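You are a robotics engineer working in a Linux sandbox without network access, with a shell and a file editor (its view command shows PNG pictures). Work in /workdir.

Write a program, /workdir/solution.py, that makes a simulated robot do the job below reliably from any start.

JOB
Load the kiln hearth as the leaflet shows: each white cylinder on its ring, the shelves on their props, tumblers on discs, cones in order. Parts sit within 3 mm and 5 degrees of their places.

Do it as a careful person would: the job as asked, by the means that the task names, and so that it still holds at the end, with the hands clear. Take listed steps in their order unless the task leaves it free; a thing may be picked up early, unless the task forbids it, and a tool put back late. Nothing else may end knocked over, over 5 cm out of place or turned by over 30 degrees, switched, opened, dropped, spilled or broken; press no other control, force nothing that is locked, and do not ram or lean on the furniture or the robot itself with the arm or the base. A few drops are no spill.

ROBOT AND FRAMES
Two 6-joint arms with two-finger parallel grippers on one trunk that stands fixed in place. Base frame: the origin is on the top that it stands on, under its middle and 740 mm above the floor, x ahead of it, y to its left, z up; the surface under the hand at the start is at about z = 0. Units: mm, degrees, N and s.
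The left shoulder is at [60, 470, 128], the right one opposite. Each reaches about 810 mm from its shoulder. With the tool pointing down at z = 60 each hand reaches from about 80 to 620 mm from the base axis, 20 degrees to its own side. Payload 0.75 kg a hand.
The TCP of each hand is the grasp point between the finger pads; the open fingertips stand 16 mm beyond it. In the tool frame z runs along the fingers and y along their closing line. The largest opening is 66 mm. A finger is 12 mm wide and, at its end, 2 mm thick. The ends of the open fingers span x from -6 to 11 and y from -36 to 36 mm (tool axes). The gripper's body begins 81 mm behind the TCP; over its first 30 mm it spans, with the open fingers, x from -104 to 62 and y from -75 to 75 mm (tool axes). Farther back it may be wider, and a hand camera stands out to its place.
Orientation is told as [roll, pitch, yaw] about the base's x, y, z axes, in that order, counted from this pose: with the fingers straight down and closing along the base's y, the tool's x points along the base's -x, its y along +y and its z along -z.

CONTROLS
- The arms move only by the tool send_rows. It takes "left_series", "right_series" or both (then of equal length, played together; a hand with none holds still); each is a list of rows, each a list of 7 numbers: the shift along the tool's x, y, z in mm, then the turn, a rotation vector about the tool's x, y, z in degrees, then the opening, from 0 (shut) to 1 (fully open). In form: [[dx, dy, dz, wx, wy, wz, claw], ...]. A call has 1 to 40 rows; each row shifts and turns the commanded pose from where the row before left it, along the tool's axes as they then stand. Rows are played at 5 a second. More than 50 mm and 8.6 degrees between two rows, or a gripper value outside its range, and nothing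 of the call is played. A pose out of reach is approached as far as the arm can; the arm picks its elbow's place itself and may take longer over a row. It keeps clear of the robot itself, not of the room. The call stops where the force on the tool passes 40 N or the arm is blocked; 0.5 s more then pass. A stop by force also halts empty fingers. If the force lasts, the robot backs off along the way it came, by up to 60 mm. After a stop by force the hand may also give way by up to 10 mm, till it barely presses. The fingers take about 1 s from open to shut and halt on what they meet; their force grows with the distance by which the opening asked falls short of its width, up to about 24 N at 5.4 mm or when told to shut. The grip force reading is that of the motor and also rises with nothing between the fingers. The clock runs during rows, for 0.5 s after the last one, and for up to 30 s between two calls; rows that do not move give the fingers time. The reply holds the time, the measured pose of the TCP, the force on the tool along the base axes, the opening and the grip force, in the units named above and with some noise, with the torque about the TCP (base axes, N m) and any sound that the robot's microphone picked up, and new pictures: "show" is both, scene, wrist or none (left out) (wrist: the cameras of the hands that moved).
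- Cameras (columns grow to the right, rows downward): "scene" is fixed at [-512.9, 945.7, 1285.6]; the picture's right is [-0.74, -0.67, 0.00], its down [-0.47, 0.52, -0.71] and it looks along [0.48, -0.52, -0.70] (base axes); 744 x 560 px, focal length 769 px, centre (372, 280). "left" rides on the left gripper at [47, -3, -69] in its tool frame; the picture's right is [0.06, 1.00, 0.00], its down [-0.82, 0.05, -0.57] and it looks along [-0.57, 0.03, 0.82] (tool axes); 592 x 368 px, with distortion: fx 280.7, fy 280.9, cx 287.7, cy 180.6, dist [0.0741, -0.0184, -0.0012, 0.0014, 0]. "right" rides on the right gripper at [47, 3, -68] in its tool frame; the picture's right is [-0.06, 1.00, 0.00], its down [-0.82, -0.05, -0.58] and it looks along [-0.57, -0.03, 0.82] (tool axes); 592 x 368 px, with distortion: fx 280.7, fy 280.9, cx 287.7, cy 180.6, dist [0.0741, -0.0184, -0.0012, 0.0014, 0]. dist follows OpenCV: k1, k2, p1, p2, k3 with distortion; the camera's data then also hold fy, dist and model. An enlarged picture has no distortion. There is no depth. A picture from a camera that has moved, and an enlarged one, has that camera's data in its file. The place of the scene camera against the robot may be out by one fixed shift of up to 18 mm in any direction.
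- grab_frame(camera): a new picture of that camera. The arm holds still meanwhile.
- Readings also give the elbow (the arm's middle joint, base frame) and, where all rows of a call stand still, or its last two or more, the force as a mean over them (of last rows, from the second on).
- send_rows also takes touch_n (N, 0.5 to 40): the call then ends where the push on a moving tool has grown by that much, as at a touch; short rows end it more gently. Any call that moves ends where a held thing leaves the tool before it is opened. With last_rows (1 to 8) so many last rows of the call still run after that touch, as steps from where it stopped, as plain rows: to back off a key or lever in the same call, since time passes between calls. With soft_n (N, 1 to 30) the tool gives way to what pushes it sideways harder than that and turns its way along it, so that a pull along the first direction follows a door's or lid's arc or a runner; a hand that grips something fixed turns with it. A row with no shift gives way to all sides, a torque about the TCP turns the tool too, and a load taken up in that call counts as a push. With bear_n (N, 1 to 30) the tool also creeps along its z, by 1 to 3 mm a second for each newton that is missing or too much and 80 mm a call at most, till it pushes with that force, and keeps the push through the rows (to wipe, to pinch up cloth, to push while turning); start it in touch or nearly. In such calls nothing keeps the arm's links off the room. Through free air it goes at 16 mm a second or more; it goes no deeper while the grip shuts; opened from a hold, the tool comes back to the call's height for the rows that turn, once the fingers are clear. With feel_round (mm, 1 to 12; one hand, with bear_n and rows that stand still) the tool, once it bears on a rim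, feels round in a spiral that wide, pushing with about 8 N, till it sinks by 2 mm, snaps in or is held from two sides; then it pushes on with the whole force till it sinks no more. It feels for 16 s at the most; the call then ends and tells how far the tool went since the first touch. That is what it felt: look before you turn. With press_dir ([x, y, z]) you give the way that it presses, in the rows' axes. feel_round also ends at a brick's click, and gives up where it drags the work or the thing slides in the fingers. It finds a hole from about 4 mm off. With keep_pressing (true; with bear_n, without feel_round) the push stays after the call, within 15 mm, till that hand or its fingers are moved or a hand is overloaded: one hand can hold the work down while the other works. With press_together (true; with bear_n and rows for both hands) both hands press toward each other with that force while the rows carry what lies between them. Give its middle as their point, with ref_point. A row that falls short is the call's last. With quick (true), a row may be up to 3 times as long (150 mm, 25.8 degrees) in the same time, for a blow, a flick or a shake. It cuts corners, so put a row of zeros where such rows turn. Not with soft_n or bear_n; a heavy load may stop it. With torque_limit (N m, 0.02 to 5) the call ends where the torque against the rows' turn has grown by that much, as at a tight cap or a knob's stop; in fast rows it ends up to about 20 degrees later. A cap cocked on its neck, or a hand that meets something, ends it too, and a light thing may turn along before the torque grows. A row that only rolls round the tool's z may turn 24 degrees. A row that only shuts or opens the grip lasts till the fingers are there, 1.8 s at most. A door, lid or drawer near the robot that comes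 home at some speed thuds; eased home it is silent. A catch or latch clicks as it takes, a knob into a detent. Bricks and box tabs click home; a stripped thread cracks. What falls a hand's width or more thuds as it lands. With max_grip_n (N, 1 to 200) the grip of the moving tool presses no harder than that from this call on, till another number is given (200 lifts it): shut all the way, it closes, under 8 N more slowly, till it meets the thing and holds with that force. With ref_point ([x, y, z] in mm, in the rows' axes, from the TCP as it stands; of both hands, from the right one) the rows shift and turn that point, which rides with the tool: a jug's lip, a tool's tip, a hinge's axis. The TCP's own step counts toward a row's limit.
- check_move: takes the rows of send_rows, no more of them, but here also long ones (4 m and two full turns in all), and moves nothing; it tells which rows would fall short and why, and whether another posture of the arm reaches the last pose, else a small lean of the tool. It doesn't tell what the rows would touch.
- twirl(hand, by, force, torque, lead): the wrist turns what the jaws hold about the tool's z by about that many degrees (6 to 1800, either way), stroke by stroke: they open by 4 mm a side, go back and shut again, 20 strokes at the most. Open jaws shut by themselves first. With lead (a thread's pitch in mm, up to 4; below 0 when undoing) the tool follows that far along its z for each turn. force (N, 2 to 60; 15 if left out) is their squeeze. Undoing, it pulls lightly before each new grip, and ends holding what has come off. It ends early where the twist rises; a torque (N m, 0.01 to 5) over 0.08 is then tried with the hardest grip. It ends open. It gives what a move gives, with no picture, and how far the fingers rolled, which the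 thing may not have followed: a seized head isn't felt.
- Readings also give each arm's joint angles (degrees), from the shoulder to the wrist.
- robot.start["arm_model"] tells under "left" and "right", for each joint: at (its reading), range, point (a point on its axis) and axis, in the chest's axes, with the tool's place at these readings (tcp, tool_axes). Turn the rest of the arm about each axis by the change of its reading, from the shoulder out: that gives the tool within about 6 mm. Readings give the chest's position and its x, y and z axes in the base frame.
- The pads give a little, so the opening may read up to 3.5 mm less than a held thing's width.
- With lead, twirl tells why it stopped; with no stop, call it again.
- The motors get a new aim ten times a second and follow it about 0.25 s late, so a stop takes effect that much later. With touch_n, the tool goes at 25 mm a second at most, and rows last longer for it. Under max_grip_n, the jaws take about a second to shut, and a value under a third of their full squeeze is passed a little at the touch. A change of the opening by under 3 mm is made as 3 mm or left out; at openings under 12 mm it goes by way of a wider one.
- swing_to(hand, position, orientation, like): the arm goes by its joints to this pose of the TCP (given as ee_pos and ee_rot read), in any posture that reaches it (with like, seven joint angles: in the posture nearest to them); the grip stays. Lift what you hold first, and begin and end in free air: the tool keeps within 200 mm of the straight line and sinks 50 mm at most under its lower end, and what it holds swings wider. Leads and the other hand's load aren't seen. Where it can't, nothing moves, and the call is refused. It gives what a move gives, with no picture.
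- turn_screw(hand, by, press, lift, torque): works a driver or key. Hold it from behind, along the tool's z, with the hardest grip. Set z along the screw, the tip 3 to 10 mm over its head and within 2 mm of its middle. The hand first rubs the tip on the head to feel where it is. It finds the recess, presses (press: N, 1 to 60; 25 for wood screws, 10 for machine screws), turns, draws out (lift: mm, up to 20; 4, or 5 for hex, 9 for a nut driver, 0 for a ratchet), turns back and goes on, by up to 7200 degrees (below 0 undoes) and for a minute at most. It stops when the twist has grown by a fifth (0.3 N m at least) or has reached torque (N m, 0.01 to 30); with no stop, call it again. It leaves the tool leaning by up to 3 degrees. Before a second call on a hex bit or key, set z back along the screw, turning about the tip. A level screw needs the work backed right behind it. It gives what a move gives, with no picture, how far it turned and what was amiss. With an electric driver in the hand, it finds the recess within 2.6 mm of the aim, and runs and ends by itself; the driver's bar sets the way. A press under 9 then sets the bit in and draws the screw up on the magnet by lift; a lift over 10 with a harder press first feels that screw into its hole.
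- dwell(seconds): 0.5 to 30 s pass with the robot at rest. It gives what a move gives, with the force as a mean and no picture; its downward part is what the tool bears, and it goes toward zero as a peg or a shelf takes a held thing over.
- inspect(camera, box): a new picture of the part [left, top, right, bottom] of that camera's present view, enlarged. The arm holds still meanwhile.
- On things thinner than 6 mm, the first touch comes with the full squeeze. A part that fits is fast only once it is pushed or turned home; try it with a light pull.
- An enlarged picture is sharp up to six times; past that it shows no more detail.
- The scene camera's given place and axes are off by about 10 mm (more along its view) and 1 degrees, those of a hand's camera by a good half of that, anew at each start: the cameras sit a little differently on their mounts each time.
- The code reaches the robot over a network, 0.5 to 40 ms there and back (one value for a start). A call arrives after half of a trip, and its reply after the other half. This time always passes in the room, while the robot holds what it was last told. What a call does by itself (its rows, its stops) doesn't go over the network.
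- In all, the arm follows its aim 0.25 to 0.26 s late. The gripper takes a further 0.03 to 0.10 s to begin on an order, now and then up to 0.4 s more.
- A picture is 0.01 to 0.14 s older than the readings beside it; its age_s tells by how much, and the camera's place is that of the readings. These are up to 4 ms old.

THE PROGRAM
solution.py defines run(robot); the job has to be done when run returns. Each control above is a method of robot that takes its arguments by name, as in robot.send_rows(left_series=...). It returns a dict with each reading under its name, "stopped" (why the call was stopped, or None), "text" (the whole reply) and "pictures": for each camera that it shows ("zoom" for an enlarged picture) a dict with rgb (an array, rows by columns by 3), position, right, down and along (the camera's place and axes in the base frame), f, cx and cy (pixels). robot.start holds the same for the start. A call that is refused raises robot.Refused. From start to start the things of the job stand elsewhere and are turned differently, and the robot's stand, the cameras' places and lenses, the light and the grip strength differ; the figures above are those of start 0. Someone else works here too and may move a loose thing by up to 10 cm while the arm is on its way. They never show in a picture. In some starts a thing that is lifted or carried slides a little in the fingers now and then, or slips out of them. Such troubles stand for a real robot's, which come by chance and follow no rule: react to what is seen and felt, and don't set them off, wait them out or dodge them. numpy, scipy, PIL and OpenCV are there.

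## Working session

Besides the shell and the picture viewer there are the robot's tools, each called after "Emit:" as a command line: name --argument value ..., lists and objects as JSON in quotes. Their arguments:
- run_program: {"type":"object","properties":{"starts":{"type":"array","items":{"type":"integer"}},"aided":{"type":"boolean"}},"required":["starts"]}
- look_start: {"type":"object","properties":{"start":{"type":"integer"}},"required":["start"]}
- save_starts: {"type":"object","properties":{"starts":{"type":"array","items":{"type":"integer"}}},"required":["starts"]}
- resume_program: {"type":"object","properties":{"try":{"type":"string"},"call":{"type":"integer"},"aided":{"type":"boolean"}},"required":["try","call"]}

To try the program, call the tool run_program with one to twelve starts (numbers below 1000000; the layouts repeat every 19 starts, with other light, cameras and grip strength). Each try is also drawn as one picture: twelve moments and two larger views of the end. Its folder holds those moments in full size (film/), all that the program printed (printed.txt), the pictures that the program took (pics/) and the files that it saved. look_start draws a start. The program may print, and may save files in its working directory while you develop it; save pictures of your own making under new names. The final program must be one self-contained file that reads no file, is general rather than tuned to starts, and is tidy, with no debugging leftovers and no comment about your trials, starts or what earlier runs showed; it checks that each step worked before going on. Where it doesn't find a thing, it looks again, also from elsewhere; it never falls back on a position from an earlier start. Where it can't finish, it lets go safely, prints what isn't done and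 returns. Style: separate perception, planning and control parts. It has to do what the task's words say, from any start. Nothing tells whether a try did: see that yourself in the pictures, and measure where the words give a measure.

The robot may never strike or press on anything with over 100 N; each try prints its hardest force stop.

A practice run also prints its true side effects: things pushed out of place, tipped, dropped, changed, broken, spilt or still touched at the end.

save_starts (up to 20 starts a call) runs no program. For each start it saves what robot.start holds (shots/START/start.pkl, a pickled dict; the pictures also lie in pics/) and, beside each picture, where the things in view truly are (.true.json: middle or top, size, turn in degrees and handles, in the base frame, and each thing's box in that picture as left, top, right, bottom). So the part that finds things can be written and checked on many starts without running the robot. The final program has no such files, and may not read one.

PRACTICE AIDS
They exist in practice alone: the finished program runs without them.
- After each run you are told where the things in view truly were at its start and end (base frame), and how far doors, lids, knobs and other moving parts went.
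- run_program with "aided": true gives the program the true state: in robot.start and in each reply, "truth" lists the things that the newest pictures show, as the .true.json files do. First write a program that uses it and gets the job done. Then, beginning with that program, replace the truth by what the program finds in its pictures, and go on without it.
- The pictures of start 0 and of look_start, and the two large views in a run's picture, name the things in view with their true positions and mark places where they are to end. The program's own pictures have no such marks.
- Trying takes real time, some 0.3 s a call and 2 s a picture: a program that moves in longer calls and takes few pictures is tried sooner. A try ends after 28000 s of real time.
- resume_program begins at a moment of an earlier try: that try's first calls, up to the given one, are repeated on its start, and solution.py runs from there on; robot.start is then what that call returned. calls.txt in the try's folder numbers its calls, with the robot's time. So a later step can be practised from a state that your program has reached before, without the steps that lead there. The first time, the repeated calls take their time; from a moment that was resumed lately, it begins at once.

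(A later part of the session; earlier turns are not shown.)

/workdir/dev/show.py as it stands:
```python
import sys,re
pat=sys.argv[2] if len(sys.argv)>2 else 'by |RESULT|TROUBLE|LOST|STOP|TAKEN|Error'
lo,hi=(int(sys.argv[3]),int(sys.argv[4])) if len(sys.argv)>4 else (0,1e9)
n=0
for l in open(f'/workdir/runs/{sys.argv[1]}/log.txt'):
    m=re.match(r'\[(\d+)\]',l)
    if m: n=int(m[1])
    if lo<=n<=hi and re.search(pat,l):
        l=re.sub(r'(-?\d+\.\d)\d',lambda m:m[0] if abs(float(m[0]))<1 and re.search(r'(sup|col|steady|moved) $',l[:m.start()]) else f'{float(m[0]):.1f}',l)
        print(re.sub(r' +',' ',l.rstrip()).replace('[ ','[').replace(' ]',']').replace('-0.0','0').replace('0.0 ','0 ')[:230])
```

View /workdir/pics/m.png

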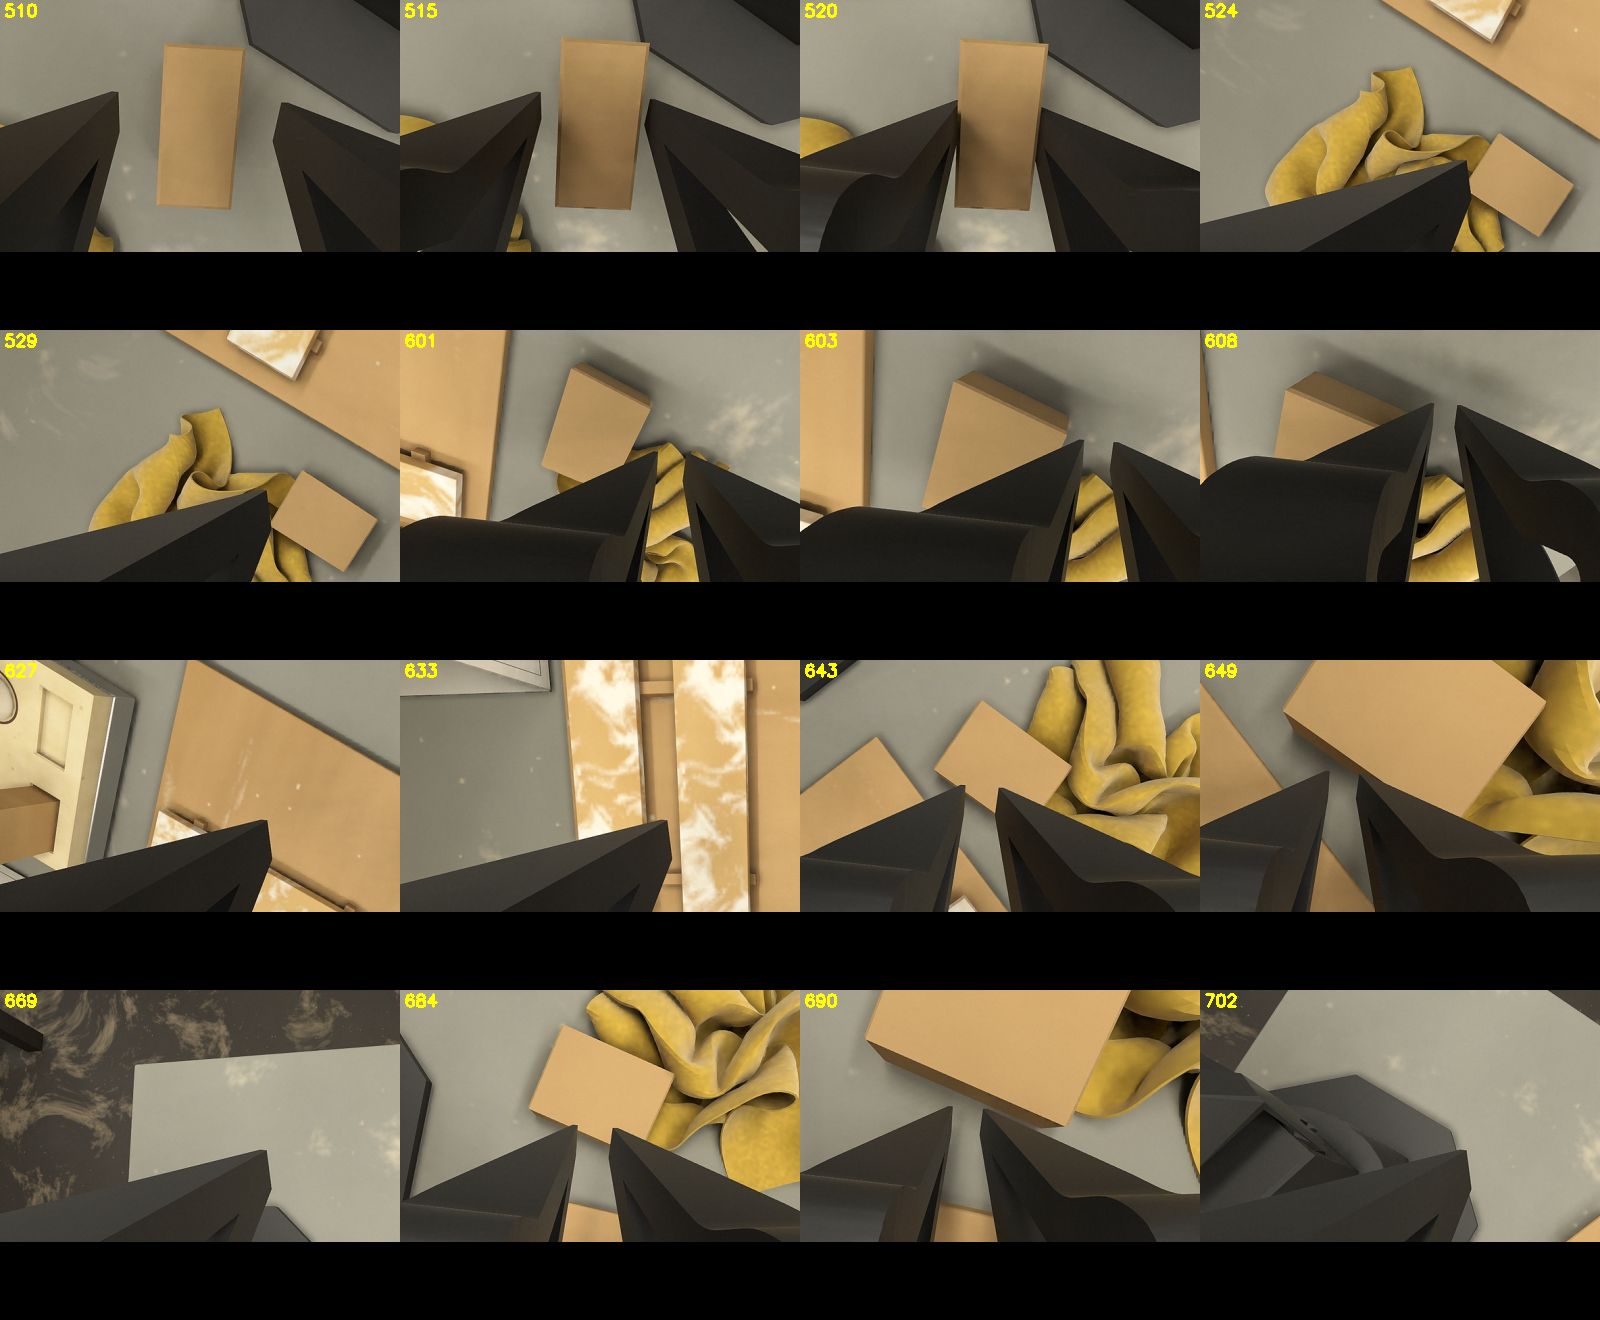

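```bash
cd /workdir; cat src/e3_transfers.py
```

```text
# ======================================================================================================
# Planning: the transfers that take a part to its place
# ======================================================================================================

@dataclass
class Transfer:
    """One hand takes a part with one grasp and sets it down at a goal; the cost includes what must follow."""
    thing: Part
    arm: object
    grasp: Grasps
    tool: np.ndarray
    skew: float
    goal: np.ndarray
    final: bool
    cost: float


def way_out(tool):
    """The direction nearest to up in which open fingers slide off a part."""
    return unit(Z - tool[:3, 1] * tool[2, 1])


def lookout(model, tool, opening, obstacles):
    """A pose back from a grasp, from which the hand's camera sees the part and the way down to it is free."""
    hover = shifted(tool, HOVER * way_out(tool))
    for distance, share in itertools.product((110, 80, 140, 55), (0, 0.35, 0.7, 1)):
        pose = shifted(tool, distance * unit((1 - share) * way_out(tool) - share * tool[:3, 2]))
        _, row, depth = transform(inverse(pose @ model.mount), transform(tool, 20 * Z))
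        joints = model.joints(straight_line(pose, hover, 15.0))
        if abs(row) < 0.5 * depth and joint_room(joints).min() > 1:
            gaps = arm_clearance(model, joints, opening, obstacles, limit=16)
            if gaps.min() >= gaps[-1] - 1:
                return pose
    return hover


def relay_poses(kind, relief, world, near, downs):
    """Poses in which a part can be set down on free spots."""
    poses = []
    for down in downs:
        rest = kind.resting(down, 0, 0, 0, 0)
        radius = np.linalg.norm(transform(rest, kind.shape.corners)[:, :2], axis=1).max()
        spots = relief.free_spots(world, radius, near, 16 if len(downs) == 1 else 8)
        poses += [kind.resting(down, *spot, yaw) for spot in spots for yaw in kind.yaws(down, 30)]
    return np.array(poses).reshape(-1, 4, 4)


def overhanging_poses(kind, relief, world):
    """Poses in which a cone lies on a board with its thin half over the edge."""
    lying = kind.resting(kind.rests[1], 0, 0, BOARD_TOP, 0)
    outwards = turn(Z * -np.degrees(np.arctan2(lying[1, 2], lying[0, 2])))
    poses, corners = [], at_height(rectangle(*BOARD_SIZE), 0)
    for board, (start, end) in itertools.product(world.boards, zip(corners, np.roll(corners, -1, 0))):
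        axes = np.column_stack([cross(unit(end - start), Z), unit(end - start), Z])
        poses += [board.pose @ make_pose(axes @ outwards, spot) @ lying for spot in along(start, end, 28.0)]
    poses = np.array(poses)
    return poses[(relief.room(shifted(poses, 5 * Z), kind.shape.solids[0].surface) > 11)
                 & world.on_table(poses[:, :3, 3])]


def laid_down(thing):
    """The part as it would lie at the table's level, if it fell over to the nearest of its rests."""
    downs = np.array([(thing.pose @ thing.kind.symmetries)[:, :3, :3] @ down for down in thing.kind.rests])
    down = min(downs.reshape(-1, 3), key=lambda direction: direction[2])
    pose = motion(np.append(np.zeros(3), unit(cross(down, -Z)) * angle_between(down, -Z)), thing.position) @ thing.pose
    return part(thing.kind, shifted(pose, -transform(pose, thing.shape.corners)[:, 2].min() * Z))


def pushing_spots(thing, way):
    """Spots for the fingertips behind a steep side of a part: each with its gap to the part, and a cost."""
    axes = np.array([way, cross(Z, way), Z])
    points = thing.surface @ axes.T
    for side, height, gap in itertools.product((0.5, 0.15, 0.85), (0.25, 0.4, 0.7), (11, 19, 29)):
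        _, across, up = points.min(0) + np.ptp(points, axis=0) * [0, side, height]
        lane = points[np.abs(points[:, 1] - across) < 7]
        back = lane[lane[:, 2] > up + 3, 0].min(initial=np.inf)
        if back < lane[:, 0].min(initial=np.inf) + 0.8 * (up - points[:, 2].min()) + 3:
            yield np.array([back - gap, across, up]) @ axes, gap, 10 * abs(side - 0.5) + 5 * height + gap / 8


def pick_costs(arm, thing, relief):
    """For each grasp on a part: its cost, the tool's pose and its skew, which is tried if nothing else is easy."""
    grasps, options = GRASPS[thing.kind], []
    for skew in SKEWS:
        costs, tools = station_costs(arm.model, thing.kind, thing.pose[None], grasps.skewed(skew), relief, arm.joints)
        options.append((costs[0] + 0.9 * abs(skew), tools[0], np.full(len(grasps.costs), skew)))
        if options[0][0].min() < 15 or thing.kind in (DISC, SHELF):
            break
    columns = [np.array(column) for column in zip(*options)]
    return [column[columns[0].argmin(0), np.arange(len(grasps.costs))] for column in columns]


def plan_placing(arm, thing, width, goals, relief):
    """The best of the goals for a part as it lies in the fingers, turned as suits the hand.

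    Also returns from how high the part has to be let go, if the fingertips would touch down before it.
    """
    grip = inverse(thing.pose) @ arm.tool
    grasp = Grasps(grip[None], np.array([width]), transform(grip, PADS)[None], np.zeros(1))
    for drop in (0.0, 1.5, 3.0, 4.5):
        costs, tools = station_costs(arm.model, thing.kind, shifted(goals, drop * Z), grasp, relief, arm.joints)
        if costs.min(initial=np.inf) < np.inf:
            return shifted(tools[costs.argmin(), 0] @ inverse(grip), -drop * Z), drop
    raise Trouble(f"the {thing.kind.name} can't be set down as it is held")


class Planner:
    """Chooses the next transfer, and shuns those that have failed."""

    def __init__(self, world, arms):
        self.world, self.arms = world, arms
        self.random = np.random.default_rng(0)
        self.failures = []   # transfers, each with how much it counts against its grasp

    def penalties(self, kind):
        """For each arm and grasp, a cost that grows ever faster with the failures of grasps like it."""
        grasps = GRASPS[kind]
        counts = np.zeros((len(self.arms), len(grasps.costs)))
        for failed, weight in self.failures:
            if failed.thing.kind is kind:
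                angles = angle_between(grasps.tools[:, :3, 2], failed.grasp.tools[:3, 2])
                alike = np.exp(-(angles / 15) ** 2) * (np.abs(grasps.widths - failed.grasp.widths) < 1)
                counts += weight * np.outer([1.0 if arm is failed.arm else 0.4 for arm in self.arms], alike)
        return 2 * counts + 3 * counts ** 2

    def transfer(self, thing, target, ignored=(), foreseen=()):
        """The first transfer of the best way that brings a part to the target; with none, to any free spot.

        A way is one transfer, or leads over up to three free spots where the part is taken anew.
        These keep clear of the foreseen bodies too.
        """
        kind, grasps, others = thing.kind, GRASPS[thing.kind], self.world.bodies(thing, *ignored)
        present = Relief(others)
        relief = Relief([*others, *foreseen]) if foreseen else present
        handling = grasps.costs + self.penalties(kind)
        everything = np.ones(handling.shape, bool)

        def costs_at(poses, wanted):
            costs = np.full((len(poses), *wanted.shape), np.inf)
            for index, arm in enumerate(self.arms):
                costs[:, index, wanted[index]] = station_costs(arm.model, kind, poses, grasps[wanted[index]], relief)[0]
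            return costs

        def cheapest(totals, goals, final):
            goal, arm, grasp = np.unravel_index(totals.argmin(), totals.shape)
            return Transfer(thing, self.arms[arm], grasps[grasp], tools[arm, grasp], skews[arm, grasp],
                            goals[goal], final, totals.min())

        picks, tools, skews = map(np.array, zip(*(pick_costs(arm, thing, present) for arm in self.arms)))
        picks, ends = picks + handling, [thing.pose] if target is None else [thing.pose, target]
        places = np.full(picks.shape, np.inf) if target is None else costs_at(target[None], everything)[0]
        best = cheapest((picks + places)[None], [target], True)
        least = picks.min() + (0 if target is None else (places + handling).min() + RELAY_COST)
        for downs in (kind.rests[:1], kind.rests):
            if least == np.inf or best.cost < least + (1.5 if len(downs) == 1 else 15):
                break
            relays = relay_poses(kind, relief, self.world, np.array(ends)[:, :3, 3], downs)
            if kind in CONES and len(downs) > 1:
                relays = np.vstack([relays, overhanging_poses(kind, relief, self.world)])
            if len(relays):
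                wanted = (picks < picks.min() + 8) | (places < places.min() + 5) if len(downs) == 1 else everything
                stations = costs_at(relays, wanted)
                onward, arrivals = np.zeros(len(relays)), places
                for _ in range(0 if target is None else 3):
                    onward = (stations + handling + arrivals).min((1, 2)) + RELAY_COST
                    arrivals = np.minimum(places, (stations + onward[:, None, None]).min(0))
                onward += np.linalg.norm(relays[:, None, :3, 3] - np.array(ends)[:, :3, 3], axis=2).sum(1) / 500
                relayed = cheapest(picks + stations + onward[:, None, None], relays, False)
                best = relayed if relayed.cost < best.cost else best
        return best

    def push_outcomes(self, thing, shifts, relief):
        """For rows of ever longer shifts: how hard a part is to lift once it is pushed so far; infinite if it jams."""
        points, flat = thing.surface, laid_down(thing)
        sunk = (relief.widened(-4)[relief.indices(points + shifts[..., None, :])] - points[:, 2]).max(-1)
        levels = relief.height(flat.surface + shifts[..., None, :]).max(-1)
        free = np.maximum.accumulate(sunk, axis=1) < sunk[0, 0] + 5
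        free &= self.world.on_table(flat.position + shifts)
        lying, lifts = free & (levels < max(SLAT_TOP, points[:, 2].min()) + 2), np.where(free, 40.0, np.inf)
        poses = shifted(np.tile(flat.pose, (lying.sum(), 1, 1)), shifts[lying] + np.outer(levels[lying], Z))
        grasps = GRASPS[thing.kind]
        for arm in self.arms:
            costs = station_costs(arm.model, thing.kind, poses, grasps, relief)[0] + grasps.costs
            lifts[lying] = np.minimum(lifts[lying], costs.min(1))
        return lifts + np.maximum(shoulder_distance(flat.position + shifts) - 560, 0) / 10

    def push(self, thing):
        """The push with the fingertips that takes a part to where it is easiest to lift.

        Its outcome is hard to foresee, so the choice among pushes that seem alike is left to chance.
        """
        ways, lengths = at_height(polygon(1, 16), 0), np.arange(-20, 220, 10)
        relief, with_thing = Relief(self.world.bodies(thing)), Relief(self.world.bodies())
        outcomes = self.push_outcomes(thing, ways[:, None] * np.maximum(lengths, 0)[:, None], relief)
        outcomes += np.where(lengths < 25, np.inf, lengths / 25) + self.random.uniform(0, 6, (len(ways), 1))
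        fan = [make_pose(turn(Z * yaw)) @ tool for tool, *_ in grasp_fan(np.zeros(3), Y, 0, depth=0.0, step=15)
               if tool[2, 2] < -0.6 for yaw in range(0, 360, 20)]
        options = [(row, shifted(tool, spot), gap, cost) for row, way in enumerate(ways) if outcomes[row].min() < np.inf
                   for spot, gap, cost in pushing_spots(thing, way) for tool in fan]
        plans, tried = [], np.array([failed.tool[:3, 3] for failed, _ in self.failures]).reshape(-1, 3)
        for arm in self.arms if options else ():
            rows, tools, gaps, costs = map(np.array, zip(*options))
            costs = costs + hand_costs(arm.model, tools, 2 * FINGER_GAP, with_thing)
            costs += 8 * (np.linalg.norm(tools[:, None, :3, 3] - tried, axis=2) < 12).sum(1)
            best = np.argsort(costs + outcomes[rows].min(1))[:1500]
            shifts = np.maximum(lengths + gaps[best, None] - 6, 0)[..., None] * ways[rows[best], None]
            on_way = shifted(tools[best].repeat(len(lengths), axis=0), shifts.reshape(-1, 3))
            on_way = hand_costs(arm.model, on_way, 2 * FINGER_GAP, relief).reshape(len(best), -1)
            totals = costs[best, None] + np.maximum.accumulate(on_way, axis=1) + outcomes[rows[best]]
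            row, length = np.unravel_index(totals.argmin(), totals.shape)
            tool, goal = tools[best[row]], shifted(thing.pose, shifts[row, length])
            fingertips = Grasps(inverse(thing.pose) @ tool, 0.0, np.zeros(3), 0.0)
            plans.append(Transfer(thing, arm, fingertips, tool, 0, goal, False, totals.min()))
        return min((plan for plan in plans if plan.cost < np.inf), key=lambda plan: plan.cost, default=None)

    def with_clearing(self, transfer, target, kept=()):
        """The transfer, or one that takes a neighbour out of its way if that is worth it."""
        thing = transfer.thing
        spots = np.array([thing.position] if target is None else [thing.position, target[:3, 3]])
        gaps = {other: other.distance(spots).min() - thing.shape.bounds[1]
                for other in self.world.loose if other is not thing and other not in kept}
        near = sorted((other for other in gaps if gaps[other] < 70), key=gaps.get)
        if transfer.cost < 12 or not near or self.transfer(thing, target, near).cost + 9 >= transfer.cost:
            return transfer
        costs = {other: self.transfer(thing, target, [other]).cost for other in near[:4]}
        for other in sorted(costs, key=costs.get):
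            clearing = self.transfer(other, None)
            if not kept:
                clearing = self.with_clearing(clearing, None, [thing])
            if clearing.cost < np.inf and (transfer.cost == np.inf or clearing.cost + costs[other] < transfer.cost):
                return clearing
        return transfer

    def topmost(self, thing, spare_riders=True):
        """The part itself or, if others lie over it, the one of them that has to go first."""
        lifted = [part(thing.kind, shifted(thing.pose, height * Z)) for height in (8, 25, 50)]
        spared = self.world.riders(thing) if spare_riders else []
        over = [other for other in self.world.parts if other.position[2] > thing.position[2] + 2
                and other not in spared and any(overlap(body, other, 2.5) for body in lifted)]
        return self.topmost(max(over, key=lambda other: other.position[2]), False) if over else thing

    def options(self, slot):
        """Parts, each with the pose that it has to be taken to (None: out of the way), to get on with a slot."""
        place, loose = part(slot.kind, self.world.target(slot)), self.world.loose
        lifted = part(slot.kind, shifted(place.pose, 2 * Z))
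        there = [thing for thing in loose if overlap(lifted, thing, -3.0)]
        if self.topmost(place) not in [place, *there]:
            return [(self.topmost(place), None)]
        strangers = [thing for thing in there if thing.kind is not slot.kind or len(there) > 1]
        things = self.world.strays or strangers or there or [thing for thing in loose if thing.kind is slot.kind]
        if not things:   # the part may be hidden under one that does not lie flat
            things = [thing for thing in loose if misplacement(thing, laid_down(thing).pose)[1] > 8]
        return [(top, place.pose if top is thing and top.kind is slot.kind and there in ([], [top]) else None)
                for thing in things for top in [self.topmost(thing)]]

    def next_transfer(self, slot):
        """The transfer that brings a slot nearer to being loaded; None if there is none."""
        plans = [(self.transfer(thing, target), target) for thing, target in self.options(slot)]
        for transfer, target in sorted(plans, key=lambda plan: plan[0].cost + 10 * (plan[1] is None)):
            transfer = self.with_clearing(transfer, target)
            if transfer.cost < np.inf:
                return transfer
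        return next(filter(None, map(self.unloading, self.world.strays)), None)

    def precaution(self):
        """The transfer that takes a part away from where the growing load would shut it in; None if there is none."""
        world = self.world
        for thing in world.loose:
            earlier = itertools.takewhile(lambda slot: slot.kind is not thing.kind, PLAN)
            coming = [part(slot.kind, world.target(slot)) for slot in earlier if slot not in world.loaded]
            beside = world.hearth.distance(thing.corners).min() < 100 and thing.position[2] < HEARTH_TOP + 5
            if coming and beside and self.topmost(thing, False) is thing:
                relief = Relief([*world.bodies(*world.loose), *coming])
                later = np.min([pick_costs(arm, thing, relief)[0] + GRASPS[thing.kind].costs for arm in self.arms])
                if later > 8: log(f"  later {thing.kind.name} {later:.1f}")  # dev
                if later > 8 and (transfer := self.transfer(thing, None, foreseen=coming)).cost + 4 < later:
                    return transfer
        return None

    def removal(self, thing):
        """The transfer that takes a part, or what lies over it, to a free spot; None if there is none."""
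        transfer = self.with_clearing(self.transfer(self.topmost(thing, False), None), None)
        return transfer if transfer.cost < np.inf else None

    def unloading(self, thing):
        """The transfer that takes off the loaded part nearest to one that the load shuts in; None if there is none."""
        gaps = {other: other.distance(thing.corners).min() for other in self.world.loaded.values()}
        return self.removal(min(gaps, key=gaps.get)) if min(gaps.values(), default=np.inf) < 70 else None

    def next_push(self, slot):
        """A push that frees one of the parts for a slot; None if there is none."""
        return next(filter(None, (self.push(thing) for thing, _ in self.options(slot))), None)
```

```bash
cd /workdir; cat dev/full_stub.py; cat resume.txt | tail -3; cp dev/full_stub.py solution.py; grep -n "clutter" src/*.py | cut -c1-190
```

```text
import sys; sys.path.insert(0,'/workdir/dev')
from live import *
def run(robot):
    job=begin(robot)
    try:
        if job.world.table is None: job.prepare()
        job.work()
    except Exception:
        log(traceback.format_exc()); print(traceback.format_exc()[-200:])
    job.withdraw(); dump(job,'end.pkl')
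    log('END',len(job.world.loaded),f"t={max(x.reply['time_s'] for x in job.cell.arms):.0f} cpu={time.process_time():.0f} mem={resource.getrusage(0).ru_maxrss//1000}")
    print('loaded',len(job.world.loaded))
/workdir/runs/056_start382/ck/590.pkl
/workdir/runs/068_start421/ck/780.pkl
/workdir/runs/068_start421/ck/1005.pkl
src/d2_finder.py:386:def find_clutter(views, known, table):
src/d3_tracking.py:40:        self.boards, self.fixtures, self.clutter = [], [UNSURVEYED], []
src/d3_tracking.py:45:        things = [*STAND, *self.fixtures, *self.clutter, *self.boards, self.hearth, *self.parts]
src/d3_tracking.py:118:    def trim_clutter(self, kind):
src/d3_tracking.py:119:        """Take in the generous outlines of clutter near the loose parts of a kind; returns whether there was any."""
src/d3_tracking.py:120:        near = [body for body in self.clutter if self.trimmings[body] < 3
src/d3_tracking.py:130:        """Note a part, which may have been taken for clutter so far."""
src/d3_tracking.py:132:        self.clutter = [body for body in self.clutter if thing.distance(body.shape.solids[0].centre[None])[0] > 10]
src/g2_survey.py:118:        known = world.bodies(*world.clutter)
src/g2_survey.py:138:        world.clutter = find_clutter(views, world.bodies(), world.table)
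src/h_job.py:35:            while not transfer and world.trim_clutter(slot.kind):
```

```bash
cd /workdir; cat src/e2_grasps.py
```

```text
# ======================================================================================================
# Planning: grasps, and the room that they need
# ======================================================================================================

class Relief(HeightMap):
    """Tells quickly how much room there is for a hand coming from above."""

    MARGINS = np.array([0, 1.5, 3, 6, 12])
    UPWARD = 0.4   # a gap above a surface counts as 1 / UPWARD times as wide as one beside it

    def __init__(self, bodies):
        super().__init__([*bodies, *GUARDS])
        self.layers = [self.widened(margin) + np.float32(self.UPWARD * margin) for margin in self.MARGINS]
        self.spikes = np.vstack([np.zeros((0, 3)), *(transform(body.pose, SPIKES[body.shape])
                                                     for body in bodies if body.shape in SPIKES)])

    def room(self, poses, points):
        """For each pose, the margin that the points (one set, or one for each pose) keep from the relief."""
        rooms = np.zeros(len(poses))
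        for first in range(0, len(poses), 400):
            rows = slice(first, first + 400)
            placed = transform_each(poses[rows], points if points.ndim == 2 else points[rows])
            cells = self.indices(placed)
            gaps = np.array([(placed[..., 2] - layer[cells]).min(1) for layer in self.layers])
            shares = np.clip(gaps[:-1] / np.maximum(gaps[:-1] - gaps[1:], 1e-6), 0, 1)
            rooms[rows] = np.diff(self.MARGINS) @ shares
        return rooms

    def hand_room(self, tools, opening):
        """The margin of the open hand. Tips and corners could slip between its points, so they are tested too."""
        rooms = self.room(tools, hand_points([opening])[0])
        offsets = self.spikes - tools[:, None, :3, 3]
        tool, spike = np.nonzero((dot(offsets, offsets) < 200 ** 2) & (rooms[:, None] > 0))
        points = np.einsum("kji,kj->ki", tools[tool, :3, :3], offsets[tool, spike])
        beside = np.column_stack([points[:, 0], np.abs(points[:, 1]) - opening / 2, points[:, 2]])
        for shape, growths, own in ((FINGER, FINGER_GROWTHS, beside), (PALM, PALM_GROWTHS, points)):
            for solid, growth in zip(shape.solids, growths):
                np.minimum.at(rooms, tool, solid.distance(own) - growth)
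        return rooms

    def free_spots(self, world, radius, near, count):
        """Level spots on the table or on its boards, well spread: roomy ones that are not far from some points."""
        steps = cv2.morphologyEx(self.heights, cv2.MORPH_GRADIENT, np.ones((3, 3), np.uint8)) > 1.0
        level, low = (cv2.distanceTransform((~mask).astype(np.uint8), cv2.DIST_L2, 5) * self.CELL
                      for mask in (steps, self.heights > SLAT_TOP + 1))
        spots = level_grid((340, 0), 260, 640, 10.0)
        cells = tuple(self.cells(spots).T)
        spots[:, 2] = self.heights[cells]
        rooms = np.where((level[cells] > radius + 6) & (low[cells] > radius + 14), np.minimum(low[cells], 90), 0)
        rooms[~world.on_table(spots) | (shoulder_distance(spots) > 600)] = 0
        rooms /= 1 + np.linalg.norm(spots[:, None] - near, axis=2).mean(1) / 500
        return spots[[column for _, column in best_ratings(rooms[None], spots, count, 60)]]


def spread_points(shape, spacings, growths):
    """Points on a shape's solids, each solid with its own spacing and grown by its own margin."""
    points = []
    for solid, spacing, growth in zip(shape.solids, spacings, growths):
        _, first = np.unique(np.floor(solid.surface / spacing), axis=0, return_index=True)
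        own = np.vstack([solid.corners, solid.surface[first]])
        points.append(own + growth * unit(own - solid.centre))
    return np.vstack(points)


FINGER_GROWTHS, PALM_GROWTHS = (0, 1, 3), (7, 5, 7, 7)
FINGER_POINTS = spread_points(FINGER, (5, 10, 20), FINGER_GROWTHS)
PALM_POINTS = spread_points(PALM, (20, 16, 20, 40), PALM_GROWTHS)
SPIKES = {kind.shape: spread_points(kind.shape, (14, 14, 14), (0, 0, 0)) for kind in (TILE, *CONES)}
SPIKES |= {kind.shape: np.vstack([kind.shape.corners, kind.shape.thinned(count).samples[:, :3]])
           for kind, count in ((SHELF, 36), (PROP, 12), (PLAQUE, 12))}
LINK_POINTS = {index: spread_points(LINKS[index], (60, 60), (12, 12)) for index in (2, 3, 4)}
FINGER_GAP = 5.0       # between each finger and the part on the way down to it
HOVER = 55.0           # how far above a grasp or a place the hand stops to look
STEEPEST = 58.0        # the tool's largest angle from pointing down
TIGHTEST = 1.0         # the least room between the hand and other things
RELAY_COST = 5.0
BATCH = 1000           # poses of the hand that are judged at once
SKEWS = (0, 7, -7, 14, -14)


def hand_points(openings):
    fingers = FINGER_POINTS + np.asarray(openings)[:, None, None] / 2 * Y
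    palms = np.broadcast_to(PALM_POINTS, (len(fingers), *PALM_POINTS.shape))
    return np.concatenate([fingers, fingers * [1, -1, 1], palms], axis=1)


@dataclass
class Grasps:
    """Poses of the tool in a part's frame, with the width held, the spot touched and a cost for each."""
    tools: np.ndarray
    widths: np.ndarray
    contacts: np.ndarray
    costs: np.ndarray

    def __getitem__(self, index):
        return Grasps(*(column[index] for column in vars(self).values()))

    @property
    def openings(self):
        return np.minimum(self.widths + 2 * FINGER_GAP, WIDEST)

    def skewed(self, angle):
        """The same grasps with the tool leaning along its closing line; the pads may right the part."""
        lifts = np.maximum(self.openings / 2 * np.sin(np.radians(abs(angle))) - 2.5, 0)
        lifted = shifted(self.tools, -lifts[:, None] * self.tools[:, :3, 2])
        return replace(self, tools=lifted @ motion(np.array([0, 0, 0, angle, 0, 0]), PADS))


def grasp_fan(contact, closing, width, cost=0.0, depth=7.0, floor=None, step=10):
    """Grasps that close along one line, coming from all round it; the fingertips stay above a floor, if given."""
    for angle in range(0, 360, step):
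        approach = turn(closing * angle) @ (X if closing[2] else -Z)
        rotation = np.column_stack([cross(closing, approach), closing, approach])
        tool = make_pose(rotation, contact - rotation @ [1.5, 0, FINGERTIP - depth])
        if floor is not None and approach[2] < 0:
            tool[2, 3] += max(0.0, floor - transform(tool, FINGER.solids[0].corners)[:, 2].min())
        if floor is None or approach[2] < -0.5:
            yield tool, width, contact, cost


def cone_fans():
    """Across a face and the opposite edge.

    A lying cone's faces slope too much to lift it by. It is lifted from end to end or, where it overhangs a step,
    by the two edges of the face that it lies on.
    """
    def radius(z):
        return np.interp(z, (-30, 30), CONE_RADII)

    lying, fans = YELLOW.resting(YELLOW.rests[1], 0, 0, 0, 0), []
    for side in (1, -1):
        fans += [grasp_fan(np.array([radius(z) / 4, 0, z]), side * X, 1.5 * radius(z), cost)
                 for z, cost in ((6, 0), (16, 1), (-2, 2.5))]
        fans += [grasp_fan(np.array([-radius(z) / 2, 0, z]), side * Y, 3 ** 0.5 * radius(z), cost, depth=4.5)
                 for z, cost in ((9, 5), (15, 6), (2, 6.5))]
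        endwise = grasp_fan(np.zeros(3), side * X, 60.0, 6.0, depth=0.0, floor=1.3)
        fans.append([(inverse(lying) @ tool, *rest) for tool, *rest in endwise])
    return fans


def grasps_of(kind):
    width, length, height = np.ptp(kind.shape.corners, axis=0)
    if kind is DISC:
        fans = [grasp_fan(-1.5 * Z, Y, width, depth=3.0, floor=-2.4)]
    elif kind is SHELF:
        fans = [grasp_fan(y * Y, X, width, cost + abs(y) / 6, depth, floor, 5)
                for depth, floor, cost in ((8.0, -9.0, 0.0), (3.0, -3.4, 3.0)) for y in (0, 12, -12)]
    elif kind is PLAQUE:
        fans = [grasp_fan(y * Y, side * X, width, abs(y) / 12, depth=5.0)
                for y in (0, 15, -15, 30, -30) for side in (1, -1)]
        fans += [grasp_fan(z * Z, side * X, width, 0.2, depth=2.8) for z in (1.2, -1.2) for side in (1, -1)]
        fans += [grasp_fan(y * Y, side * Z, height, 2.0) for y in (17, -17) for side in (1, -1)]
    elif kind is PROP:
        fans = [grasp_fan(z * Z, axis, size, cost + extra) for z, cost in ((24, 0.0), (30, 0.8), (12, 0.5), (0, 1.0))
                for axis, size, extra in ((Y, length, 0.0), (X, width, 0.5))]
    elif kind is TILE:
        fans = [grasp_fan(z * Z, axis, size, cost + extra) for z, cost in ((5, 0.0), (11, 0.7), (-9, 1.5))
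                for axis, size, extra in ((X, 7.0, 0.0), (Y, length, 2.0))]
        fans += [grasp_fan(-13 * Z, Y, length, 3.5, depth=4.0, step=5)]
    elif kind in CONES:
        fans = cone_fans()
    else:
        fans = [grasp_fan(z * Z, Y, width, cost)
                for z, cost in ((height / 2 - 13, 0.0), (height / 2 - 7, 0.8), (0, 0.8), (13 - height / 2, 1.5))]
    grasps = Grasps(*(np.array(column, float) for column in zip(*itertools.chain(*fans))))
    backs = hand_points(grasps.widths)[:, hand_points([0])[0, :, 2] < -45]
    return grasps[Body(kind.shape, np.eye(4)).distance(transform_each(grasps.tools, backs)).min(1) > 3]


GRASPS = {kind: grasps_of(kind) for kind in KINDS}


def leeway(joints):
    """The joints' room; that of a nearly straight elbow counts for less, as it yields little reach."""
    return np.fmin(joint_room(joints), 0.4 * (joints[:, 2] - USABLE_JOINTS[0, 2]))


def hand_costs(model, tools, openings, relief, start=None):
    """The cost of having the hand at each of some poses, coming from a posture if given; infinite where it can't be."""
    if len(tools) > BATCH:
        openings = np.broadcast_to(openings, len(tools))
        return np.concatenate([hand_costs(model, tools[i:i + BATCH], openings[i:i + BATCH], relief, start)
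                               for i in range(0, len(tools), BATCH)])
    joints, costs, rooms = model.rough_joints(tools), np.full(len(tools), np.inf), np.zeros(len(tools))
    reach = np.minimum(leeway(joints), leeway(model.rough_joints(shifted(tools, HOVER * Z))))
    for opening in np.unique(openings):
        same = (openings == opening) & (reach > 1.5)
        rooms[same] = relief.hand_room(tools[same], opening)
    roomy = rooms > TIGHTEST
    frames = model.frames(joints[roomy])
    for index, points in LINK_POINTS.items():
        rooms[roomy] = np.minimum(rooms[roomy], relief.room(frames[:, index], points))
    roomy = rooms > TIGHTEST
    tools, joints, reach, rooms = (column[roomy] for column in (tools, joints, reach, rooms))
    costs[roomy] = ((angle_between(tools[:, :3, 2], -Z) / 32) ** 2 + (7 / reach) ** 2 + (5.5 / rooms) ** 2
                    + (angle_between(tools[:, :3, :3] @ model.mount[:3, 2], -Z) / 62) ** 4
                    + (0 if start is None else travel(start, joints) / 250))
    return costs


def station_costs(model, kind, poses, grasps, relief, start=None):
    """The cost of each grasp (columns) on the part at each pose (rows), and its best tool pose among the symmetries."""
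    turned = poses[:, None] @ kind.symmetries
    approaches = turned[..., 2, :3] @ grasps.tools[:, :3, 2].T
    slopes = np.degrees(np.arcsin(np.clip(np.abs(turned[..., 2, :3] @ grasps.tools[:, :3, 1].T), 0, 1)))
    station, symmetry, grasp = np.nonzero((approaches < -np.cos(np.radians(STEEPEST))) & (slopes < 32))
    tools = turned[station, symmetry] @ grasps.tools[grasp]
    levers = np.einsum("kij,kj->ki", turned[station, symmetry, :3, :3], grasps.contacts[grasp] - kind.mass_centre)
    costs = (hand_costs(model, tools, grasps.openings[grasp], relief, start)
             + (slopes[station, symmetry, grasp] / 12) ** 2
             + dot(levers[:, :2], levers[:, :2]) / 16 ** 2 + (np.minimum(levers[:, 2], 0) / 10) ** 2)
    least = np.full((len(poses), len(grasps.costs)), np.inf)
    best = np.zeros((*least.shape, 4, 4))
    order = np.argsort(-costs)
    least[station[order], grasp[order]], best[station[order], grasp[order]] = costs[order], tools[order]
    return least, best
```

Emit:
run_program --starts '[442]'

```text
start 442: the program ran to its end; ended at 1917 s after 1579 calls; force stops 0; side effects: none; picture: runs/072_start442/film.png
truly, at the start (base frame, mm): kiln hearth middle [340.0, 27.0, 23.0], turned -92.0 degrees; shelf prop middle [168.0, 243.0, 13.0], turned -117.0 degrees; shelf prop middle [272.0, 420.0, 47.0], turned 76.0 degrees; shelf prop middle [198.0, 537.0, 38.0], turned 162.0 degrees; shelf prop middle [298.0, 225.0, 47.0], turned 4.0 degrees; narrow porcelain cylinder middle [163.0, -167.0, 18.0], turned 88.0 degrees; medium porcelain cylinder middle [638.0, -259.0, 27.0], turned -88.0 degrees; wide porcelain cylinder middle [390.0, -154.0, 33.0], turned 0.0 degrees; kiln shelf middle [462.0, 325.0, 22.0],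 turned -90.0 degrees; firing disc middle [288.0, -216.0, 13.0], turned 31.0 degrees; dipped tumbler middle [567.0, -250.0, 26.0], turned -62.0 degrees; kiln shelf middle [372.0, 325.0, 22.0], turned -90.0 degrees; firing disc middle [442.0, -352.0, 13.0], turned 57.0 degrees; dipped tumbler middle [382.0, -262.0, 35.0], turned -90.0 degrees; cone plaque middle [96.0, -194.0, 7.0], turned -119.0 degrees; witness cone middle [411.0, -207.0, 39.0], turned 145.0 degrees
truly, at the end (base frame, mm): 
loaded 18
```

```bash
cd /workdir; cp solution_v071.py solution.py; ls runs/072_start442 runs/072_start442/ck | tr '\n' ' '; echo; python dev/show.py 072_start442 'prop|TROUBLE|LOST|NOTE|END|push' 380 1000 | cut -c1-220 | head -90
```

```text
runs/072_start442: calls.pkl calls.txt ck end.pkl film film.png fm log.txt pics printed.txt snap solution.py trace.pkl  runs/072_start442/ck: 1013.pkl 1066.pkl 1114.pkl 1159.pkl 1201.pkl 1238.pkl 1279.pkl 1318.pkl 135.pkl 1361.pkl 1400.pkl 1424.pkl 1449.pkl 1472.pkl 1538.pkl 180.pkl 217.pkl 260.pkl 329.pkl 358.pkl 415.pkl 456.pkl 481.pkl 527.pkl 565.pkl 612.pkl 650.pkl 693.pkl 741.pkl 805.pkl 835.pkl 890.pkl 943.pkl 973.pkl 
[415] RESULT front right prop 0.8 mm 0.1 deg
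[415] rear left prop: prop at [269.4 419.1 46.5] by left tilt 0 skew 0 cost 1.4 final True to [398.2 118.0 78.5]
[456] RESULT rear left prop 0.6 mm 0.2 deg
[456] front left prop: prop at [165.6 243.2 13.3] by left tilt 10 skew 0 cost 16.9 final False to [150. 230. 13.]
[481] front left prop: prop at [150.2 229.7 13.1] by left tilt 40 skew 0 cost 8.9 final True to [312.3 120.9 78.5]
[515] RESULT front left prop 0.5 mm 0 deg
[527] check rear right prop 0.2 sup 0.84/262
[527] check front right prop 0.2 sup 0.80/276
[527] check rear left prop 0.1 sup 0.79/279
[527] check front left prop 0.2 sup 0.80/128
[612] check rear right prop 0.2 sup 0.81/116
[612] check front right prop 0.2 sup 0.88/79
[612] check rear left prop 0.2 sup 0.90/28
[612] check front left prop 1.3 sup 0.43/52
[793] check rear right prop 0.2 sup 0.83/84
[793] check front right prop 0.2 sup 0.71/87
[793] check rear left prop 0.1 sup 0.87/92
[793] check front left prop 4.1 sup 0.79/117
[805] check front left prop 4.3 sup 0.86/111
[805] FAULT front left prop 4.3
[805] front left prop: shelf at [309.1 26.9 121.] by left tilt 0 skew 0 cost 7.9 final False to [590. 550. 5.]
[809] near prop 0.0/0 [0. 0. 0.] 0.9/59 [0.2 -0.4 0]
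[835] front left prop: prop at [312.2 108.1 80.7] by left tilt 10 skew 0 cost 7.0 final True to [312.3 120.9 78.5]
[890] RESULT front left prop 0.8 mm 0.1 deg
[943] check rear right prop 0.1 sup 0.75/85
[943] check front right prop 0.2 sup 0.78/44
[943] check rear left prop 0.1 sup 0.86/61
[943] check front left prop 0.3 sup 0.82/62
```

```bash
cd /workdir; sed -n 25,175p src/d3_tracking.py; sed -n 380,415p src/d2_finder.py; cat dev/v9.py | head -30
```

```text
    gap = min(LEVELS[thing.kind] - transform(pose, thing.shape.corners)[:, 2].min(), key=abs)
    return shifted(pose, gap * Z) if abs(gap) < 4.6 else pose


def misplacement(thing, target):
    """How far a part is from a pose: in mm and in degrees."""
    twist = twist_between(nearest_symmetry(thing.kind, target, thing.pose), thing.pose)
    return np.linalg.norm(twist[:3]), np.linalg.norm(twist[3:])


class World:
    """The fixtures, the parts whose places are known, and which of those are loaded."""

    def __init__(self):
        self.hearth = self.table = None
        self.boards, self.fixtures, self.clutter = [], [UNSURVEYED], []
        self.parts, self.loaded, self.forgotten = [], {}, []
        self.trimmings = Counter()

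    def bodies(self, *without):
        things = [*STAND, *self.fixtures, *self.clutter, *self.boards, self.hearth, *self.parts]
        return [body for body in things if body is not None and body not in without]

    @property
    def load(self):
        """The hearth, and the loaded parts whose bases are loaded too."""
        return [self.hearth, *(thing for slot, thing in self.loaded.items() if self.loaded.keys() >= {*slot.bases})]

    @property
    def footing(self):
        """The hearth, and the loaded parts that stand right on it."""
        return [self.hearth, *(thing for slot, thing in self.loaded.items() if not slot.bases)]

    @property
    def loose(self):
        return [thing for thing in self.parts if thing not in self.loaded.values()]

    @property
    def unsure(self):
        return [thing for thing in self.loose if not thing.sure]

    @property
    def strays(self):
        """The loose parts that have fallen on the hearth's plate, where a growing load would shut them in."""
        return [thing for thing in self.loose
                if Body(FIREBOX, self.hearth.pose).distance(thing.position[None])[0] < 0
                and min(self.error(slot, thing) for slot in PLAN if slot.kind is thing.kind) > 5]

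    @property
    def supports(self):
        return [*self.boards, *(body for body in self.load if body.shape in (HEARTH, SHELF.shape))]

    @property
    def missing(self):
        counts = {kind: count - sum(thing.kind is kind for thing in self.parts) for kind, count in COUNTS.items()}
        return {kind: count for kind, count in counts.items() if count}

    @property
    def hints(self):
        """The missing parts, as they were last seen."""
        return [thing for thing in self.forgotten[-8:] if thing.kind in self.missing]

    def on_table(self, points):
        """Which points lie over the table, well within its edges."""
        return np.all(np.abs(transform(inverse(self.table.pose), points)[..., :2]) < TABLE_SIZE / 2 - 25, axis=-1)

    def riders(self, thing):
        """The loaded parts that stay in a part while it is set right."""
        return [other for other in self.loaded.values() if thing.kind is PLAQUE and other.kind in CONES]

    def places(self, slot):
        """A slot's pose on the hearth, and on the part that it rests on as that truly lies; a socket has only that."""
        on_hearth = self.hearth.pose @ slot.pose
        if len(slot.bases) != 1 or slot.bases[0] not in self.loaded:
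            return on_hearth, on_hearth
        base = slot.bases[0]
        on_base = nearest_symmetry(base.kind, self.loaded[base].pose, on_hearth) @ inverse(base.pose) @ slot.pose
        return on_base if slot.depth else on_hearth, on_base

    def target(self, slot):
        return blend(*self.places(slot), 0.5)

    def error(self, slot, thing):
        """The largest share of the tolerance by which a part, or a socket in it, is off a place of the slot."""
        errors = [misplacement(thing, place) / TOLERANCE for place in self.places(slot)]
        if slot.kind in CONES and angle_between(thing.pose[:3, 2], Z) < 0.1:
            return np.max(errors) / 2.5   # upright on its socket's floor, it has less play than the cameras can tell
        if slot.kind is PLAQUE:
            sockets = np.outer(SOCKETS, Y)
            offsets = transform(thing.pose, sockets) - transform(self.hearth.pose @ slot.pose, sockets)
            errors += [[(np.linalg.norm(offsets, axis=1).max() + SOCKET_PLAY) / TOLERANCE[0], 0]]
        return np.max(errors)

    def trim_clutter(self, kind):
        """Take in the generous outlines of clutter near the loose parts of a kind; returns whether there was any."""
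        near = [body for body in self.clutter if self.trimmings[body] < 3
                and any(body.distance(thing.corners).min() < 90 for thing in self.loose if thing.kind is kind)]
        for body in near:
            solid = body.shape.solids[0]
            shares = np.maximum(1 - 10 / np.ptp(solid.corners, axis=0), 0.3)
            body.shape = solids_shape(Solid(solid.centre + shares * (solid.corners - solid.centre)))
        self.trimmings.update(near)
        return bool(near)

    def add(self, thing):
        """Note a part, which may have been taken for clutter so far."""
        self.parts.append(thing)
        self.clutter = [body for body in self.clutter if thing.distance(body.shape.solids[0].centre[None])[0] > 10]

    def count_loaded(self, slot, thing):
        self.loaded[slot] = thing
        if slot.kind in CONES:
            thing.pose = nearest_symmetry(thing.kind, self.target(slot), thing.pose)

    def unload(self, thing):
        self.loaded = {slot: other for slot, other in self.loaded.items() if other is not thing}

    def forget(self, thing):
        self.unload(thing)
        self.parts.remove(thing)
        self.forgotten.append(thing)


def tool_spread(tool, spread):
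    """The covariance of a twist whose standard deviations are given along a tool's axes."""
    axes = np.kron(np.eye(2), tool[:3, :3])
    return axes @ np.diag(np.square(spread)) @ axes.T


def fit_held(views, thing, tool, first_grip, others):
    """Fit a part in the fingers: as it lay before, unless it has clearly slid, swung or rolled between them."""
    pivot = transform(tool, PADS)

    def fit_from(twist, spread, reach):
        start = motion(twist, pivot)
        fit = register(views, [Body(thing.shape, start @ thing.pose)], pivot, tool_spread(tool, spread), reach, others)
        fit.shift = fit.shift @ start
        return fit

    def slide_of(fit):
        return np.linalg.norm(transform(fit.shift, pivot) - pivot)

    loose, slides = (3, 0.7, 3, 1.5, 6, 3), [np.zeros(3), 8 * Z, 16 * Z, 8 * X, -8 * X]
    steady = fit_from(np.zeros(6), (0.03,) * 6, 0.0)
    fits = [fit_from(np.zeros(6), loose, reach) for reach in (1.5, 4.0)]
    fits.append(fit_from(twist_between(np.eye(4), tool @ inverse(thing.pose @ first_grip), pivot), loose, 1.5))
    if thing.kind in CONES:
        fits += [fit_from(np.append(np.zeros(3), roll * thing.pose[:3, 2]), (2, 2, 2, 6, 6, 6), 3.0)
                 for roll in (0, 30, -30)]
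    for swings in ((0,), (12, -12), (25, -25), (45, -45), (70, -70)):
        if max(fit.support for fit in [steady, *fits]) < 0.55:
                    found.append(candidate)
                    known.append(candidate.part)
                    lacking[candidate.part.kind] -= 1
    return found + doubtful


def find_clutter(views, known, table):
    """Bodies for whatever else lies on the table: the space that is coloured, not grey, in every view of it."""
    step, levels = 10.0, (12, 28, 44, 60, 76)
    grid = level_grid(*WORKTOP, step)
    grid = grid[table.distance(grid - 20 * Z) < -9]
    points = np.vstack([grid + Z * level for level in levels])
    points = points[clear_of(known, points, 10)]
    votes, seen = np.zeros(len(points)), np.zeros(len(points))
    for view in views:
        explained = np.zeros(view.size[::-1], np.uint8)
        for corners in (transform(body.pose, solid.corners) for body in known for solid in body.shape.solids):
            pixels, depth = view.project(corners)
            if depth.min() > 10:
                cv2.fillConvexPoly(explained, cv2.convexHull(pixels.astype(np.int32)), 1)
        explained = cv2.dilate(explained, np.ones((9, 9), np.uint8))
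        inside = np.flatnonzero(view.open_to(points, ()))
        pixels = view.project(points[inside])[0]
        on_table = table.distance(view.on_level(pixels, -20)) < 0
        coloured = np.linalg.norm(np.nan_to_num(view.tints(points[inside])), axis=1) > 0.3
        counts = ~explained[tuple(pixels.astype(int).T[::-1])].astype(bool) & (on_table | ~coloured)
        votes[inside] += coloured & counts
        seen[inside] += counts
    points = points[(votes >= 2) & (votes > 0.85 * seen)]
    if len(points) < 2:
        return []
    groups = fcluster(linkage(points), 1.7 * step, "distance")
    cell = block((-step, -step, -16), (step, step, 12)).corners
    heaps = [points[groups == group] for group in np.unique(groups)]
    return [Body(solids_shape(Solid((heap[:, None] + cell).reshape(-1, 3))), np.eye(4))
            for heap in heaps if len(heap) >= 12 and heap[:, 2].min() <= levels[1]]
from fmv import *
import re,glob,os
live.ST['robot']=type('R',(),{'n':0})(); live.G['log']=lambda *a:print('   ',*a)
def d(t): return t and f'{t.thing.kind.name} {t.thing.position.round()} {t.arm.hand} tilt {angle_between(t.tool[:3,2],-Z):.0f} skew {t.skew} c{t.cost:.1f} w{float(t.grasp.widths):.0f} contact {np.round(t.grasp.contacts)} -> {t.goal[:3,3].round()} {t.final}'
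for r in sorted(sum((glob.glob(f'/workdir/runs/{a}*') for a in sys.argv[1:]),[])):
    cks=sorted(glob.glob(f'{r}/ck/*.pkl'),key=lambda f:int(os.path.basename(f)[:-4])); T=0
    for ck in cks[0:12:3]+cks[12::2]:
        job=undump(ck); t0=time.process_time(); t=job.planner.precaution(); T=max(T,time.process_time()-t0)
        if t: print(r.split('/')[-1],os.path.basename(ck),len(job.world.loaded),d(t))
    print(r.split('/')[-1],f'{T:.1f}s',flush=True)
```

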